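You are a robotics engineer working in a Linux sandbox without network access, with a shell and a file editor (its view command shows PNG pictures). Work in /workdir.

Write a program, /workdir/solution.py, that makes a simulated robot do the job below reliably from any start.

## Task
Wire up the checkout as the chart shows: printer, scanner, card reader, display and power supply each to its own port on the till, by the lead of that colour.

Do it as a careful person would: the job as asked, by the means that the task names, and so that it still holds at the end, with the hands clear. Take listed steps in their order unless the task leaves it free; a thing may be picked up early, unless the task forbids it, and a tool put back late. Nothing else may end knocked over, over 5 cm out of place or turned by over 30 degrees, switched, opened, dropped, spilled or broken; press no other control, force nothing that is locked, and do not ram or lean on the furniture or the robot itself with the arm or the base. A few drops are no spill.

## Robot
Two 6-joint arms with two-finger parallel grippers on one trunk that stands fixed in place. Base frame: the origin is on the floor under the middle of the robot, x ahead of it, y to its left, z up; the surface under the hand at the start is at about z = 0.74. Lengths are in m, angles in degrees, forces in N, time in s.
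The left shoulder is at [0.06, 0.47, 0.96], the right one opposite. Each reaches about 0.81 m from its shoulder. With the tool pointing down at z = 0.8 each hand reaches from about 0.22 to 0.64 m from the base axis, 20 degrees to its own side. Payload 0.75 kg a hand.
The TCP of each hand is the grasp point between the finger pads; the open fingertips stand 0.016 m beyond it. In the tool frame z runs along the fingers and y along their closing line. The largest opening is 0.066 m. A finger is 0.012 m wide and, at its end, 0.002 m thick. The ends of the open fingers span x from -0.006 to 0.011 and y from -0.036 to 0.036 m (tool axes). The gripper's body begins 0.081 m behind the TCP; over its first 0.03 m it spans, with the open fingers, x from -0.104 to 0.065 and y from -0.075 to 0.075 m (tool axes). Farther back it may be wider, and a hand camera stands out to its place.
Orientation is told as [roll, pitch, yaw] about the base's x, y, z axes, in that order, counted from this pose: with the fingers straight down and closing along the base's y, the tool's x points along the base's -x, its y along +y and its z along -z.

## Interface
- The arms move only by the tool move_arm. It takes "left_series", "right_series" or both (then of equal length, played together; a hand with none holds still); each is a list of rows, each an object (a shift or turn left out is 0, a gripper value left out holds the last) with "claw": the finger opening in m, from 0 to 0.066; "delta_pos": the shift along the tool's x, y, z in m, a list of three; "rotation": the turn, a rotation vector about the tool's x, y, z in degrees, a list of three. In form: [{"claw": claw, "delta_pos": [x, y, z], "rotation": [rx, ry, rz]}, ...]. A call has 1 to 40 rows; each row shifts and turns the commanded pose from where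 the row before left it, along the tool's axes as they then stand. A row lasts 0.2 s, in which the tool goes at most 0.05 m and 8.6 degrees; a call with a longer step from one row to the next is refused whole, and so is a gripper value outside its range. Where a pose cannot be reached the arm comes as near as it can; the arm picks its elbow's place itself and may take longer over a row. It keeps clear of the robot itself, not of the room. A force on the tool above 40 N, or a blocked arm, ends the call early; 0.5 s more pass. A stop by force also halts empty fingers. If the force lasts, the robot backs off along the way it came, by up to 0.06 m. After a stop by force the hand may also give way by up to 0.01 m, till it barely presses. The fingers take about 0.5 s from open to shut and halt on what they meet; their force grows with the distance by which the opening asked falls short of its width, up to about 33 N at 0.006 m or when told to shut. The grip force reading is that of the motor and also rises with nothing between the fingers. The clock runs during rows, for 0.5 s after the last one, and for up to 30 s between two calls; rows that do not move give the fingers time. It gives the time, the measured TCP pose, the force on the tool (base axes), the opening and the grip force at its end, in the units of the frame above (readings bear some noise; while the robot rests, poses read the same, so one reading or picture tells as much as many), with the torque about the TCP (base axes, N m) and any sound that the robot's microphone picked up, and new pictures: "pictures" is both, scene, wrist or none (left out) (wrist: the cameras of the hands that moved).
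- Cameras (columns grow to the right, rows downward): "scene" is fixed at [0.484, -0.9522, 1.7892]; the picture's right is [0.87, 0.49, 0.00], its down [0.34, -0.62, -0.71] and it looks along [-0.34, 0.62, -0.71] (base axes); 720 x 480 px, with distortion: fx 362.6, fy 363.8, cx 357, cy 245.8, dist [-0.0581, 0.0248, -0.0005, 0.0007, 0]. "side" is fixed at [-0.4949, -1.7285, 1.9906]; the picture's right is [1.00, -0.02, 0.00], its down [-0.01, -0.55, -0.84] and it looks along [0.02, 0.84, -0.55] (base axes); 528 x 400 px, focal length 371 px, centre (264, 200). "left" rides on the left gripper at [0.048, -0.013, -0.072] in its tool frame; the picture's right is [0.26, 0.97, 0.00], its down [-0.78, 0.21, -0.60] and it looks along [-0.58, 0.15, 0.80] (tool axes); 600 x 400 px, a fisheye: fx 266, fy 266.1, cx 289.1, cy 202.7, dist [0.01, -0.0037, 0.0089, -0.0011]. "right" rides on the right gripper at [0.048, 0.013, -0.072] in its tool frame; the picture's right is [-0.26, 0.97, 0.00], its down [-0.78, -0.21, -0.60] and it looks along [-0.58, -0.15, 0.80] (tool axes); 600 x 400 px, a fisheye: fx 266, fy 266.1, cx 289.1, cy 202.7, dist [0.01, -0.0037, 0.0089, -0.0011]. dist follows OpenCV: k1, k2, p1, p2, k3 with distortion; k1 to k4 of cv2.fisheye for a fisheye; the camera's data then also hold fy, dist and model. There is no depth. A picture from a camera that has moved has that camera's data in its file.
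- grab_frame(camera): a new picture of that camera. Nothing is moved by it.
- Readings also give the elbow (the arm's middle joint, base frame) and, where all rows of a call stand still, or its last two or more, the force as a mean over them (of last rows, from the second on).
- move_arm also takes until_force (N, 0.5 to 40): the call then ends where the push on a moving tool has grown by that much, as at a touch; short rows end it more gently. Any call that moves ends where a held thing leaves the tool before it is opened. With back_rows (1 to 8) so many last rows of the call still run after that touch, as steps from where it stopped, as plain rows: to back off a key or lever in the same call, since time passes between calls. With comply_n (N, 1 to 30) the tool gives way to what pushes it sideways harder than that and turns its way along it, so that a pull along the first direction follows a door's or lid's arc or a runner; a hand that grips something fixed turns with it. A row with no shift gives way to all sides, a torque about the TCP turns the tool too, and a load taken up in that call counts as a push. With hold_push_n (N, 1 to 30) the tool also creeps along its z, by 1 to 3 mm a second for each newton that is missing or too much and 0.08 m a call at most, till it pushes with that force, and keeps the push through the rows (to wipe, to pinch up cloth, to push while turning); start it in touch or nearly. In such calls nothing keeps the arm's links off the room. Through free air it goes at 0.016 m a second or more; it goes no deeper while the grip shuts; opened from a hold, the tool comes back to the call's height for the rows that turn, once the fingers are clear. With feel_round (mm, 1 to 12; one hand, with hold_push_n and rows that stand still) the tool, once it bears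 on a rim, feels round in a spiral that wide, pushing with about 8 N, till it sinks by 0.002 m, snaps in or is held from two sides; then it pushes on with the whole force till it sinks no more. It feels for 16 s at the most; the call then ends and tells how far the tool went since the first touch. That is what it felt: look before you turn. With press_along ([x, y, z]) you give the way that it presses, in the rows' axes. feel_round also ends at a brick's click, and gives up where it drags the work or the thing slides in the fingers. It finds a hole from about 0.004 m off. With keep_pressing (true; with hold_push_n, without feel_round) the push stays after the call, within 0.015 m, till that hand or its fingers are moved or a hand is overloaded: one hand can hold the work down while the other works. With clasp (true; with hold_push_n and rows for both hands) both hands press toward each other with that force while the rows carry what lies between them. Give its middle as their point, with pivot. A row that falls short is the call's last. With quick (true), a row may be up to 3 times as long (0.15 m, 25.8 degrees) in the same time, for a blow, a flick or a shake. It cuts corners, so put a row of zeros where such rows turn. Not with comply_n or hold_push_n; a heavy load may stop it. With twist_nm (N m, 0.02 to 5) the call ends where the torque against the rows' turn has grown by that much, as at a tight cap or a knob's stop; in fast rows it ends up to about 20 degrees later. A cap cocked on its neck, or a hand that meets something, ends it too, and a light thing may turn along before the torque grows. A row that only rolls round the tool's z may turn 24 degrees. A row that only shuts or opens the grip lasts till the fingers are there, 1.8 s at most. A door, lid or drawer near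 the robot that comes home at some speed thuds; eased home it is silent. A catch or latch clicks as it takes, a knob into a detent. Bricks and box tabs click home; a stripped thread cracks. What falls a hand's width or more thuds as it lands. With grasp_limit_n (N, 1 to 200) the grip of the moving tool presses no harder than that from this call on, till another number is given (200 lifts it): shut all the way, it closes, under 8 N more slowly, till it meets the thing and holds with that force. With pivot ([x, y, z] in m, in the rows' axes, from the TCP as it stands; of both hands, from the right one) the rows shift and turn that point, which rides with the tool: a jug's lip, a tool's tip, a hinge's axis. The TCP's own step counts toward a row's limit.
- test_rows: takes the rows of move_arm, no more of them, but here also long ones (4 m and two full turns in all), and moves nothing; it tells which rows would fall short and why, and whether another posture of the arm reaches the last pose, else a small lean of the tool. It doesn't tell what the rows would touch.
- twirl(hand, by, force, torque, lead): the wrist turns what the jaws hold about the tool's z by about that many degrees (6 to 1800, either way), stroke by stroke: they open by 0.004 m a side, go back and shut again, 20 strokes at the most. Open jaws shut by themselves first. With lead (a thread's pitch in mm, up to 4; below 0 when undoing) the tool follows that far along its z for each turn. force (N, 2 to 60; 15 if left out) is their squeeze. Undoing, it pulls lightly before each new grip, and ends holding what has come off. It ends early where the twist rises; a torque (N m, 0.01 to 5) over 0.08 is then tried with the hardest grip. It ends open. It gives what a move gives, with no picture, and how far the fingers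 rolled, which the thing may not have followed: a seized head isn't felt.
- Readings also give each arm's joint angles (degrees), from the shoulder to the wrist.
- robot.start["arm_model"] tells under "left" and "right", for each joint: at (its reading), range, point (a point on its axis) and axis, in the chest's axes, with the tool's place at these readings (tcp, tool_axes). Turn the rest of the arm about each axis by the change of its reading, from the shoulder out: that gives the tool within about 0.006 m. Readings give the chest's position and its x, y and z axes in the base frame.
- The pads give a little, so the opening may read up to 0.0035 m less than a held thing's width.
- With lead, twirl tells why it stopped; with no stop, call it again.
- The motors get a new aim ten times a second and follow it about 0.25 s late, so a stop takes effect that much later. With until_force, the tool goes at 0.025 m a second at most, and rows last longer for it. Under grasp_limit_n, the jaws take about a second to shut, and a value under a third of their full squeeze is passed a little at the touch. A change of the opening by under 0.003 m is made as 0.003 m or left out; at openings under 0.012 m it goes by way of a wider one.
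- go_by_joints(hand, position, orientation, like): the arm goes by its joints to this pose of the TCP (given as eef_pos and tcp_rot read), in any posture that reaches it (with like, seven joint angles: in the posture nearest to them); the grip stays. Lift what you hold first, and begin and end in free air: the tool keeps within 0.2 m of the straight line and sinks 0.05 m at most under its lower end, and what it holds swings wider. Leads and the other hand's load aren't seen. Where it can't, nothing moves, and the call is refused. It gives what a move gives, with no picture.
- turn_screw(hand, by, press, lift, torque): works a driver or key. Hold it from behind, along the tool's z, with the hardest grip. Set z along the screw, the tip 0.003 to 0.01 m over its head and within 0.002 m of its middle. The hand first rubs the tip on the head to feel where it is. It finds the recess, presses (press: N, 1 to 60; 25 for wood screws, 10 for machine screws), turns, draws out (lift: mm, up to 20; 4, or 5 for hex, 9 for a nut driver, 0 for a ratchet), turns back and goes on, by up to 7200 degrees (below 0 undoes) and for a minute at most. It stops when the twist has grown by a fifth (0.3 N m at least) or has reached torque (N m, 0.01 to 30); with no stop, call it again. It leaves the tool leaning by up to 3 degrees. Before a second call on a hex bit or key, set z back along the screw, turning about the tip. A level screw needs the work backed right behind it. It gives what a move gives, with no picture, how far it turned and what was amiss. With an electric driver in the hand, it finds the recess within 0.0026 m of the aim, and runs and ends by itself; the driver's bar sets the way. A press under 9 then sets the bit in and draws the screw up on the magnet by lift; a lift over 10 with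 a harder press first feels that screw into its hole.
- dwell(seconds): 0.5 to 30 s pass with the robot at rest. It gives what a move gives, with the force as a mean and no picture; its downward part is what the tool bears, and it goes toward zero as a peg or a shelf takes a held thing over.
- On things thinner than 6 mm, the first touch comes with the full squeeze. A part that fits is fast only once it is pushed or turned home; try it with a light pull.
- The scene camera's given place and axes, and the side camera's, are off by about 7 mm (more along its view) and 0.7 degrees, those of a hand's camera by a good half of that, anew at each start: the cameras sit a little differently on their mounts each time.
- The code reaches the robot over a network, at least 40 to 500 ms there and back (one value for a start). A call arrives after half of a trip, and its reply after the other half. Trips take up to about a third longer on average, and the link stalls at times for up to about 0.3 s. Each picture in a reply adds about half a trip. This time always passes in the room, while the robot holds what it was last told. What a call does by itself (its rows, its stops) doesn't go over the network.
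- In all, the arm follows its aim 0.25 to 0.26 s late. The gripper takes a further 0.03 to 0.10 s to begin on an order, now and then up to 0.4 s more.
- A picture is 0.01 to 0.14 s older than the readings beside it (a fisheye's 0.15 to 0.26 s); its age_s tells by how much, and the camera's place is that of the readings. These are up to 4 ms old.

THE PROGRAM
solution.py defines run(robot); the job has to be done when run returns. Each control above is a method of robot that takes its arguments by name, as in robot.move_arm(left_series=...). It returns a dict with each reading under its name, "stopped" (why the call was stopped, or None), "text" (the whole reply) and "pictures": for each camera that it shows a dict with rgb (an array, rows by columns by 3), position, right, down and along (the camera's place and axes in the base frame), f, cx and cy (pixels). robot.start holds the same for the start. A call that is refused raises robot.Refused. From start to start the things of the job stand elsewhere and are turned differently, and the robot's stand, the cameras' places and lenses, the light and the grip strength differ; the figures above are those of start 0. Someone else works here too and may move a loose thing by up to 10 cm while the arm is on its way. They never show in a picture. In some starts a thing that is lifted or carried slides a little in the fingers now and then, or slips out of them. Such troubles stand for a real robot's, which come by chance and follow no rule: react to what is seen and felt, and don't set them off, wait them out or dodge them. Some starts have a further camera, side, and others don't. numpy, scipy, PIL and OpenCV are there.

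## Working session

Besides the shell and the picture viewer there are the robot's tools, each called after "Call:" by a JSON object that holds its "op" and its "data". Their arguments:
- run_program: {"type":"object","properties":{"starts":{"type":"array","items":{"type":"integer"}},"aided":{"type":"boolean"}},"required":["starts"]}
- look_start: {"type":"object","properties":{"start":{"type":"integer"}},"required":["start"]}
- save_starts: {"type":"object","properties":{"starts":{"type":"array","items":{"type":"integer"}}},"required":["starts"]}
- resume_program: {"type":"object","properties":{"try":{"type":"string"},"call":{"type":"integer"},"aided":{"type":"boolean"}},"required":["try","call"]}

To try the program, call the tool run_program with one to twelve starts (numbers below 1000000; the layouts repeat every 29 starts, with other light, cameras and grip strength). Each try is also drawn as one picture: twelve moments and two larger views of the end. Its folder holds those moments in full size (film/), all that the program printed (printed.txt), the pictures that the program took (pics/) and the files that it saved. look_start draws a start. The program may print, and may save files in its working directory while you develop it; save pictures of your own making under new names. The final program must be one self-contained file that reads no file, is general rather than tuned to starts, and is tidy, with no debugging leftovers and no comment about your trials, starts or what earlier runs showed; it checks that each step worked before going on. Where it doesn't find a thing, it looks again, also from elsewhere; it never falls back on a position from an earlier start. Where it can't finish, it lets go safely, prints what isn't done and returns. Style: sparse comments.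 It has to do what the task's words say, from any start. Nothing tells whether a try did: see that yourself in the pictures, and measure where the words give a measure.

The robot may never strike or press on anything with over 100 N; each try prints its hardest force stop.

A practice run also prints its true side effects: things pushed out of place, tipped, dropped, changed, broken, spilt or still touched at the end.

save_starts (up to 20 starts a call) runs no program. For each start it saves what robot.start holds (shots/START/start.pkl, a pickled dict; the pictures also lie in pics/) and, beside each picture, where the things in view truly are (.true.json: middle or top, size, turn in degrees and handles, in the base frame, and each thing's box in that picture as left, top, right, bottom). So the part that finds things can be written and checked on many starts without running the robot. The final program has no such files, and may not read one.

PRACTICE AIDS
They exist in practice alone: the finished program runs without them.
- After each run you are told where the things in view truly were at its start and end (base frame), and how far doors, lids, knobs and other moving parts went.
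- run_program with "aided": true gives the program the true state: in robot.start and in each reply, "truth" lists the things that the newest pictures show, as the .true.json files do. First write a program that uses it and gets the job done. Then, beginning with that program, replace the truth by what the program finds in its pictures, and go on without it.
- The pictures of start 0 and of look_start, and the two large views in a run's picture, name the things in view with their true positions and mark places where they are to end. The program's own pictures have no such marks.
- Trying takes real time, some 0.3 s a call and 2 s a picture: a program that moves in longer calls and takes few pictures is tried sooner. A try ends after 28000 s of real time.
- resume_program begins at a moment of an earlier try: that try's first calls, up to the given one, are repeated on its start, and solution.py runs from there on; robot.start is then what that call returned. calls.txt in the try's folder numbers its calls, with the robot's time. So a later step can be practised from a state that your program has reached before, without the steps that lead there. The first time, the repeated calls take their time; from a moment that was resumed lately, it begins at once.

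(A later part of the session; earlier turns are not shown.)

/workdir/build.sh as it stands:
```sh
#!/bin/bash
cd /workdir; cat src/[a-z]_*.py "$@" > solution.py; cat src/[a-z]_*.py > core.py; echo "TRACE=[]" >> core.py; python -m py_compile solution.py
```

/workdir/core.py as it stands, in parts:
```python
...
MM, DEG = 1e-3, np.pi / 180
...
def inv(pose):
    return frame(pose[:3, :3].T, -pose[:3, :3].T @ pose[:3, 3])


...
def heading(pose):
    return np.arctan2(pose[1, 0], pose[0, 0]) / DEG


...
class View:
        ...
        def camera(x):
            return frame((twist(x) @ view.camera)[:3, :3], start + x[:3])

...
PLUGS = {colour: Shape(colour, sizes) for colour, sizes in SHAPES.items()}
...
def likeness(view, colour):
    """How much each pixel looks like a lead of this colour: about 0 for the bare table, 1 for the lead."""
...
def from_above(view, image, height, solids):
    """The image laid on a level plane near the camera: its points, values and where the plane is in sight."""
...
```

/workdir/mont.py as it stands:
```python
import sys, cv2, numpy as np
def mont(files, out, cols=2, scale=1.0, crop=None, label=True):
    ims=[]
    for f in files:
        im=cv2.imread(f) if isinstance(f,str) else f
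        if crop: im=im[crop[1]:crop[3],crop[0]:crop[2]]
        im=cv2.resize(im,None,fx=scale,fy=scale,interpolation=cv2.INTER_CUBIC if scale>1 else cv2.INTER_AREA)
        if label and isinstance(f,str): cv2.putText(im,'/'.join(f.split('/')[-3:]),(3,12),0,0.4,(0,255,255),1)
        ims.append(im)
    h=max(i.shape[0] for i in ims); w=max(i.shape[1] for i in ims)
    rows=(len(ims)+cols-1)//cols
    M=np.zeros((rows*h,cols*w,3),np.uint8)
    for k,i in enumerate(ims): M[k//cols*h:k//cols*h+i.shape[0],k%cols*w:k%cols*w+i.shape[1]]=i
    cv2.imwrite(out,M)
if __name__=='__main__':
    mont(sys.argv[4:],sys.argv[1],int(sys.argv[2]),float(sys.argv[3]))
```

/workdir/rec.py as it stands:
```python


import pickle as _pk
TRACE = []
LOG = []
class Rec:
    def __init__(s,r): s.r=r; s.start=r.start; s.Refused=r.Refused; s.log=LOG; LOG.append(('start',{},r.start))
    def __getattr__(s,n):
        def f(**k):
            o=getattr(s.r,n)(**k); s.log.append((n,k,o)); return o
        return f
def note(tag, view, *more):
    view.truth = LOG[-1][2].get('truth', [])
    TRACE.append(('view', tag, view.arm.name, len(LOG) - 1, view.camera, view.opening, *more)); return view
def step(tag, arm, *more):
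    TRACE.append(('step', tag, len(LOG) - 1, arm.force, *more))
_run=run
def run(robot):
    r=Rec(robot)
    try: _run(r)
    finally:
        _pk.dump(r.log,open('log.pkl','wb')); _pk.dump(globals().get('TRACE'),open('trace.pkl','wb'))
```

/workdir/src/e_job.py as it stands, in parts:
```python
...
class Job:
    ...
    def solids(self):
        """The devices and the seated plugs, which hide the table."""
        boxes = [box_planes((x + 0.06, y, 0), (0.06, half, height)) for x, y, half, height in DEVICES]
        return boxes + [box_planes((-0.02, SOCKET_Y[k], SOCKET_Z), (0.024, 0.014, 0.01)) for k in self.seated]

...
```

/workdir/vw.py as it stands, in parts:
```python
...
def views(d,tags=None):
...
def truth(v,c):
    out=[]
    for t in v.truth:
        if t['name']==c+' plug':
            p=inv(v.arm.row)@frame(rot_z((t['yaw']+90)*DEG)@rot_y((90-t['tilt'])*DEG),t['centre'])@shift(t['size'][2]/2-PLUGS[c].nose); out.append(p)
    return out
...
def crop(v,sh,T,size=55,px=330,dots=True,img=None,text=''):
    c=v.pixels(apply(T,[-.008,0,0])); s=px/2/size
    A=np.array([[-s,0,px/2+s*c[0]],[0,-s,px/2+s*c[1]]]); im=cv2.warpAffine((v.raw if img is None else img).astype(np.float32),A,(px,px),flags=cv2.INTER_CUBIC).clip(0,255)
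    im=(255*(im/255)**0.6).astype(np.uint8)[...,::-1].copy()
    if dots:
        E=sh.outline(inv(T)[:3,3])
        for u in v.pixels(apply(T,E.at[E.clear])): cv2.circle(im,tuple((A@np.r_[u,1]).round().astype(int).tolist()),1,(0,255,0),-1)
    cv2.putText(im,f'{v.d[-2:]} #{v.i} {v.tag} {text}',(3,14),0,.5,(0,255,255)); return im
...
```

View /workdir/v/a.png

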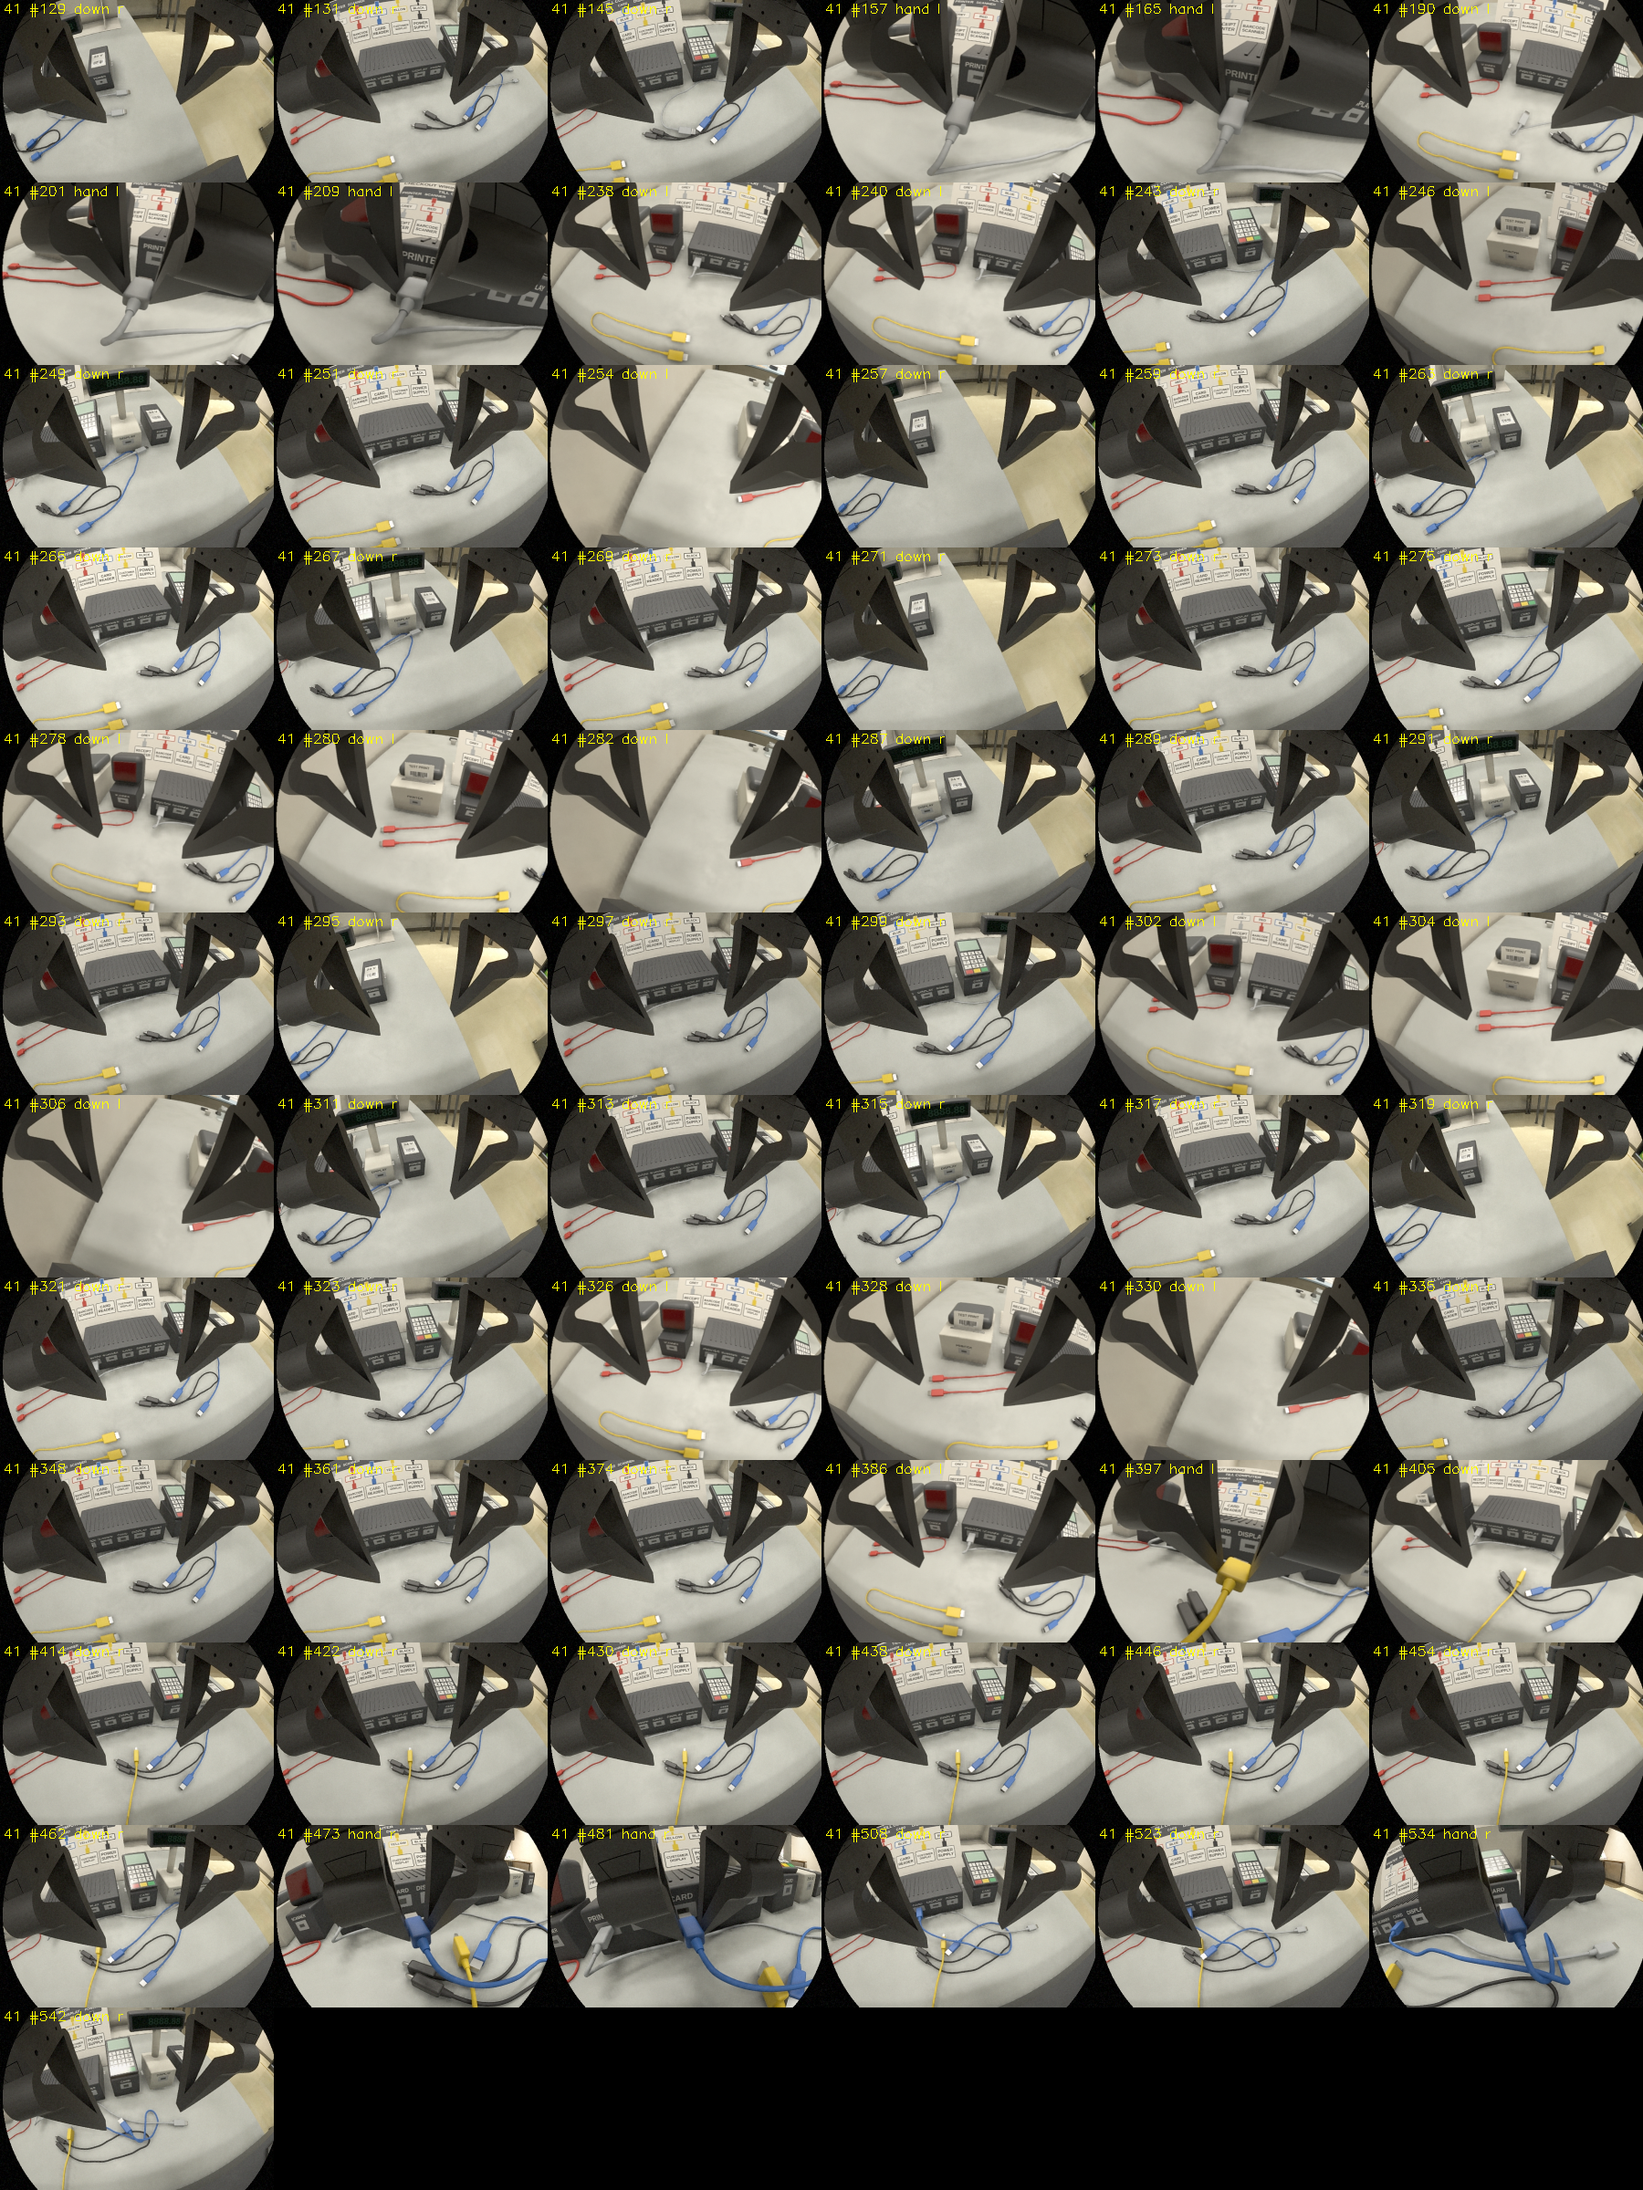

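```bash
cd /workdir
cat > lk.py <<'E'
from vw import *
ims=[]
for d,ids in (('runs/012_start29',(119,134,266,172)),('runs/012_start41',(145,263,405,542))):
  for v in views(d,['down']):
    if v.i in ids:
        job=Job.__new__(Job); job.seated=v.seated
        pts,rgb,seen=from_above(v,v.rgb,0.005,job.solids())
        f=lambda a:np.ascontiguousarray(np.rot90(a,1)[:,::-1][60:])
        row=[f(((255*(rgb/255)**.7)*(0.5+0.5*seen[...,None])).astype(np.uint8)[...,::-1])]
        for c in ('grey','black'):
            l=from_above(v,likeness(v,c),0.005,[])[1]; row.append(f(cv2.cvtColor((np.clip(l*seen,0,1)*255).astype(np.uint8),8)))
        ims+=row
mont(ims,'v/a.png',6)
E
./build.sh rec.py; python lk.py
```

```text
(no output)
```

View /workdir/v/a.png

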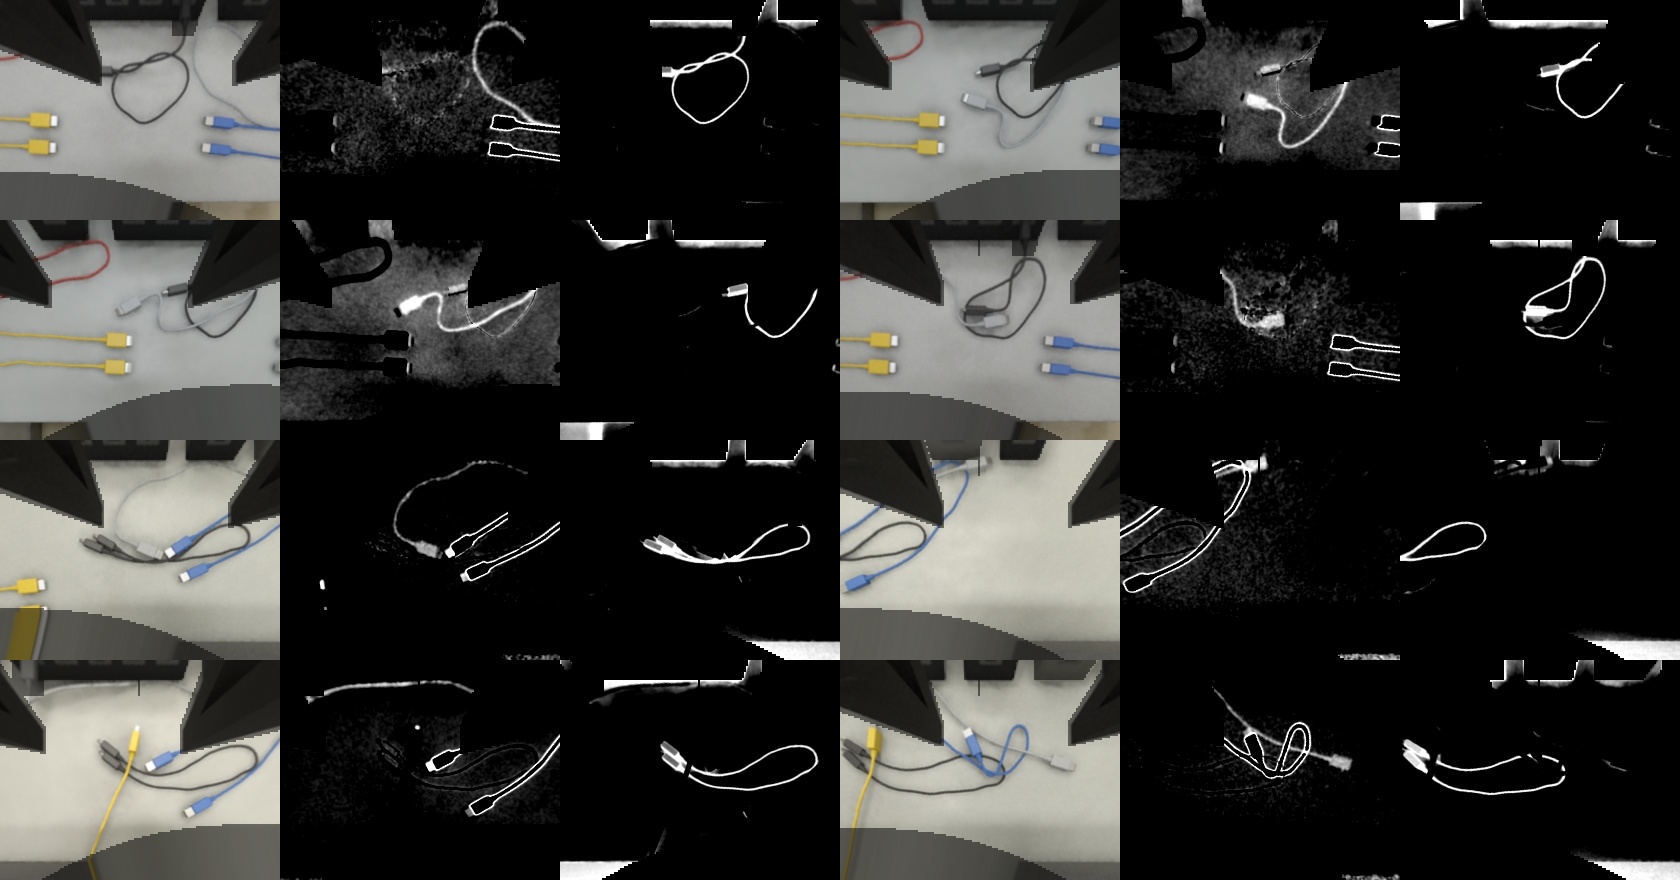

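```bash
cd /workdir && python tr.py aehg runs/012_start29 | grep '#301' | cut -c1-2300; cat > hv.py <<'E'
from vw import *
ims=[]
for spec in sys.argv[1:]:
  d,a,b=spec.split(':')
  for v in views(d,['hand']):
    if int(a)<=v.i<=int(b):
        c,H,m,n=v.more[:4]; sh=PLUGS[c]; T=inv(v.arm.mount)@H
        tr=max(truth(v,c),key=lambda p:p[2,3]); est=v.camera@T
        im=crop(v,sh,T,70,360,text=f'{m}/{n}')
        cv2.putText(im,f'p {np.arcsin(est[2,0])/DEG:.1f} true {np.arcsin(tr[2,0])/DEG:.0f} y {heading(est):.1f} true {heading(tr):.0f}',(3,350),0,.5,(0,255,255)); ims.append(im)
mont(ims,'v/a.png',5)
E
python hv.py runs/012_start29:300:440 runs/012_start29:60:90 runs/012_start41:60:125 runs/012_start41:390:400 runs/012_start41:530:540
```

```text
#301 plan 5 l(-30, 0, 0) 0.84 (-196,105,-92) c53/53 g[ 0.3 -0.   0.3] H23/33 A[-1.2  0.1 -0.8]53/54 a-15.0,2.4,-7.1 a-13.0,0.6,-6.8 a-10.8,0.7,-3.6 a-9.2,-0.8,-2.7 H21/33 A[ 0.4  0.5 -0. ]90/90 a-3.1,2.0,-0.4 a-2.4,0.6,-1.9 e-2.0,-0.4,-1.7 e-1.9,-0.5,-1.6 e-1.9,-0.5,-1.7 e-1.8,-0.6,-1.7 e-1.8,-0.6,-1.7 e-1.7,-0.7,-1.5 e-1.7,-0.6,-1.5 e-1.7,-0.7,-1.5 H31/41 A[-0.  -0.3  0. ]47/47 a-16.3,0.2,-7.7 a-13.8,-0.2,-7.7 a-11.7,-1.4,-2.7 a-9.5,0.2,-2.8 H30/41 A[ 0.   0.4 -0.2]79/80 a-6.9,-0.7,-0.4 a-1.7,0.1,-0.9 e-1.3,-0.5,0.4 e-0.9,-0.8,0.4 e-0.1,-1.2,0.2 e-0.1,-1.2,0.3 e0.0,-1.3,0.2 e-0.0,-1.5,0.2 e0.1,-1.5,0.2 e0.1,-1.5,0.2 #357 stuck[ 1.5 -1.3  0.2] W H35/48 A[ 0.4 -0.2  0.1]57/57 a-15.5,0.1,-6.5 a-13.1,0.4,-6.6 a-10.8,-0.1,-3.6 a-8.9,-0.1,-3.5 H32/50 A[-0.4  0.2  0.1]74/74 a-6.7,1.6,-3.4 a-2.4,2.4,1.1 e-0.8,0.9,1.9 e-0.2,0.2,0.9 e0.1,-0.2,0.9 e0.2,-0.4,0.8 e1.2,-0.9,0.6 e1.4,-1.0,0.7 e1.3,-0.9,0.6 e1.4,-1.0,0.4 #384 stuck[ 1.9 -1.9  0.5] W H38/50 A[-0.1 -0.   0.3]62/62 a-15.2,-2.5,-6.2 a-12.4,-2.7,-5.9 a-11.1,-1.4,-6.0 a-8.9,-0.6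,-4.6 H30/42 A[-0.2  0.2 -0.4]70/70 a-5.0,0.1,-0.0 a-3.0,-2.3,2.3 e-2.1,-3.2,1.6 e-1.1,-1.9,0.7 e-0.9,-2.1,0.8 e-0.6,-2.3,0.7 e-0.4,-2.4,0.4 e-0.2,-2.6,0.4 e-0.3,-2.4,0.2 e-0.2,-1.8,-3.6 #411 stuck[ 0.1 -2.7 -3.3] W H36/44 A[0.  0.1 0.2]59/59 a-16.2,-1.6,-4.0 a-13.3,-1.7,-4.7 a-11.3,0.4,-4.8 a-9.0,-0.0,0.6 H33/42 A[-0.8  1.  -0.4]67/67 a-6.4,1.3,1.2 a-6.3,1.3,1.1 e-3.0,3.8,1.0 e-3.1,3.7,0.0 e-8.5,8.7,-10.0 e-11.5,6.0,-7.6 e-13.2,8.1,-2.4 e-17.4,7.9,-0.1 e-23.0,9.9,-1.2 e-28.7,12.9,0.0 H36/44 A[ 0.4 -1.   0.2]47/47 a-21.1,3.0,-6.0 a-16.4,2.2,-5.8 a-12.4,1.5,-4.0 a-10.0,1.0,-3.2 H34/41 A[-0.5  0.5  0. ]61/61 a-7.8,0.9,-1.6 a-5.9,2.0,-1.2 e-5.0,2.6,-1.9 e-8.0,6.5,-9.7 e-7.1,5.6,-9.5 e-9.3,6.3,-8.5 e-12.0,6.7,-3.4 e-15.5,6.4,-3.7 e-18.8,10.1,-1.5 e-27.5,12.2,-2.0 
```

View /workdir/v/a.png

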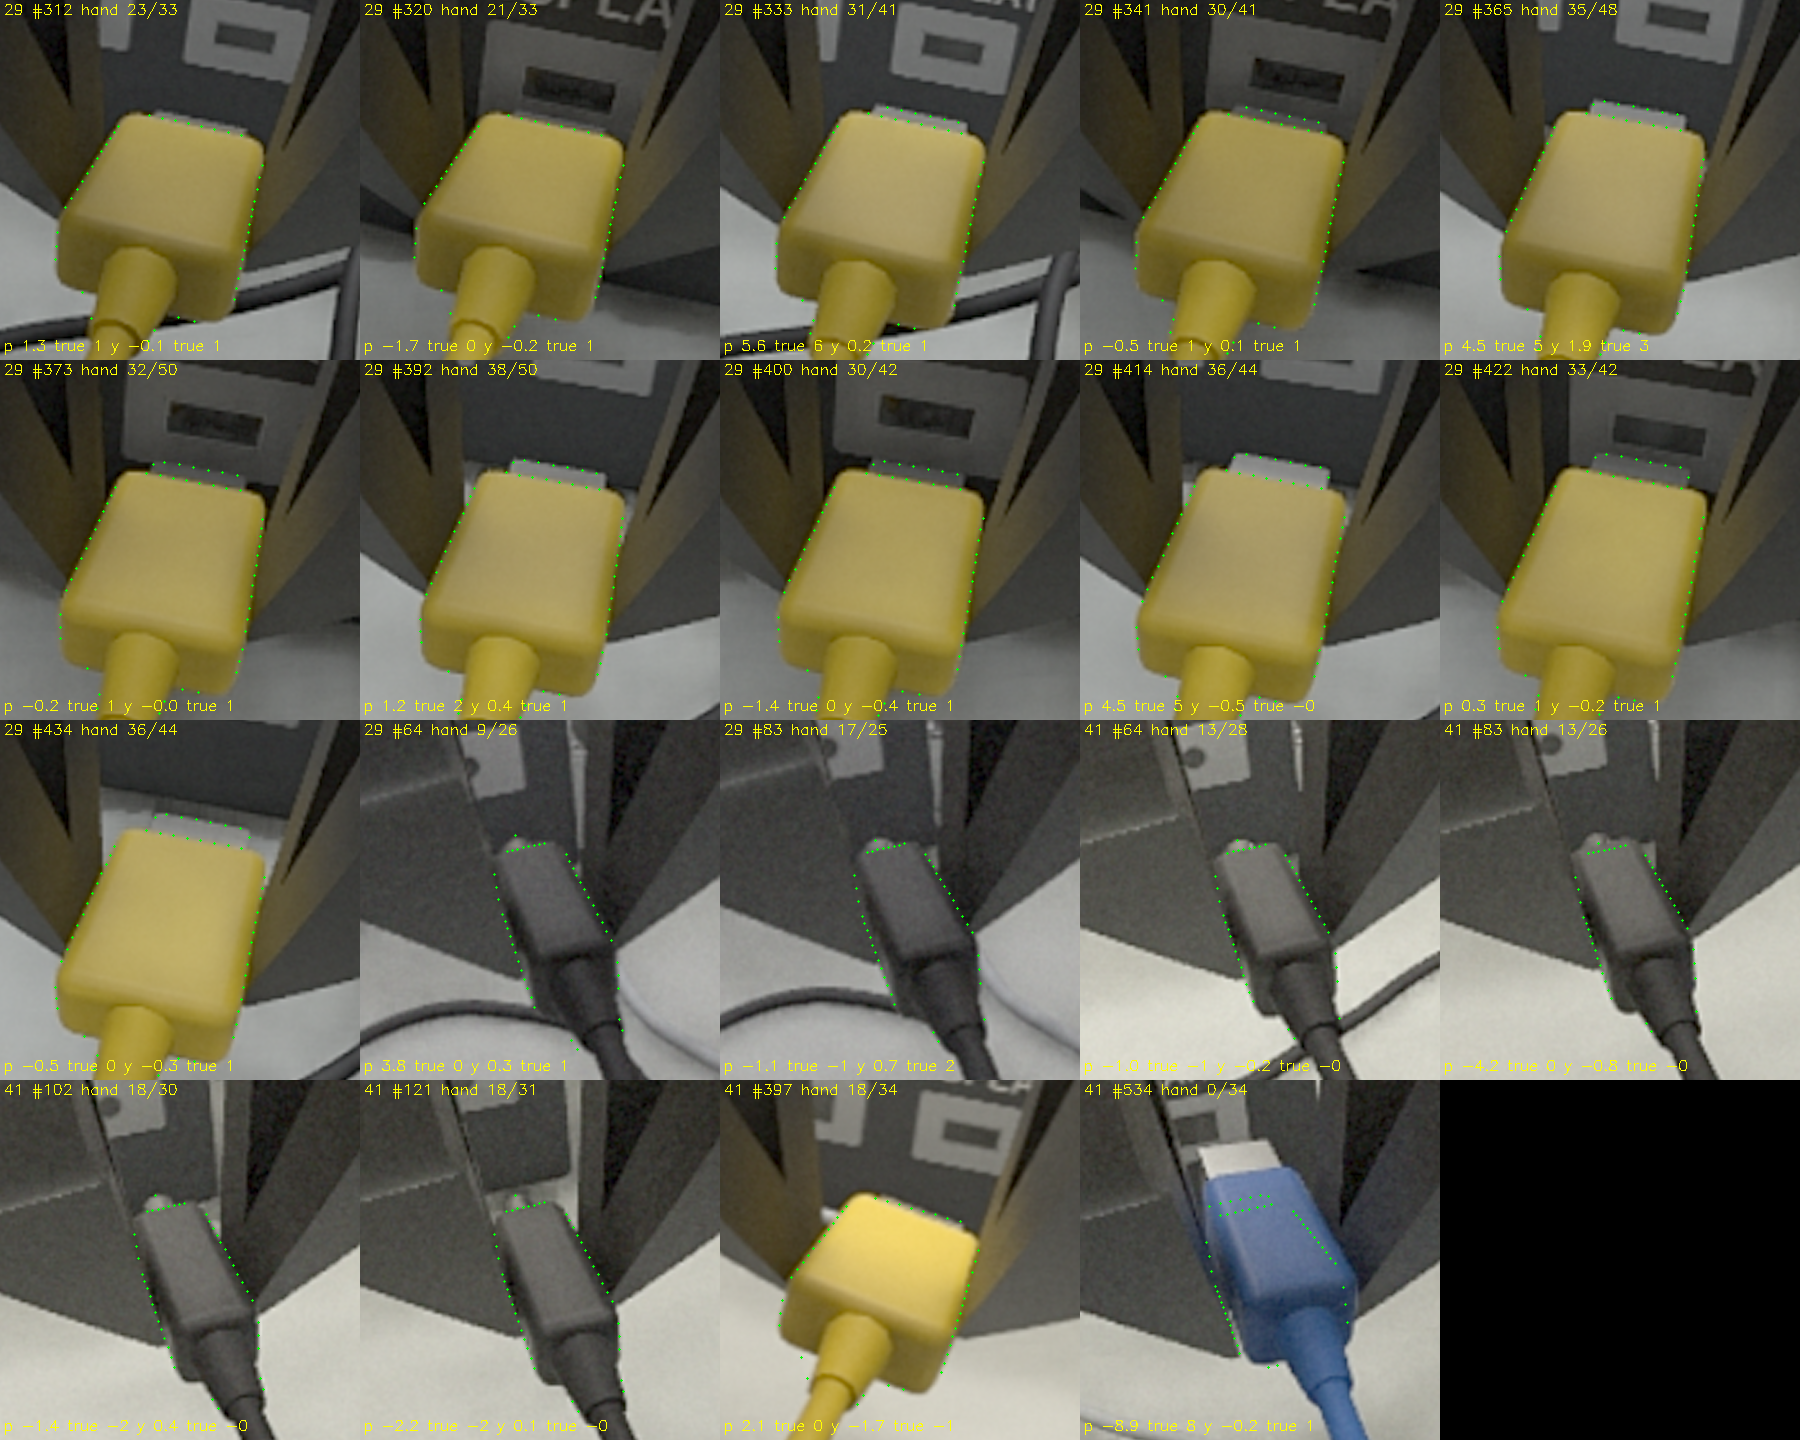

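```bash
cd /workdir && ls && wc -l src/*.py && cat build.sh
```

```text
__pycache__
aid.py
an11.py
an9.py
arm1.py
arm2.py
arm3.py
arm4.py
arm5.py
ba.py
ba2.py
ba3.pkl
ba3.py
ba_views.pkl
base.py
bias.py
build.sh
bx.py
cal_finger.py
cal_mask.py
core.py
e1.py
e2.py
geo.py
hv.py
k1.py
k2.py
k3.py
kin.py
lag1.py
lag2.py
lag3.py
lay.py
lk.py
mont.py
mounts.pkl
pics
pl1.py
pl2.py
pl3.py
plot.py
poses.pkl
rec.py
row.py
rowS.npy
runs
s1.py
s2.py
s3.py
sba.py
sba2.py
shots
solution.py
src
src_v1
start0
t1.py
tp.py
tr.py
v
vis.py
vw.py
x1.py
x2.py
x3.py
xlib.py
  150 src/a_geom.py
  124 src/b_view.py
  126 src/c_row.py
  129 src/c_zplug.py
  207 src/d_arm.py
   39 src/d_find.py
  418 src/e_job.py
 1193 total
#!/bin/bash
cd /workdir; cat src/[a-z]_*.py "$@" > solution.py; cat src/[a-z]_*.py > core.py; echo "TRACE=[]" >> core.py; python -m py_compile solution.py
```

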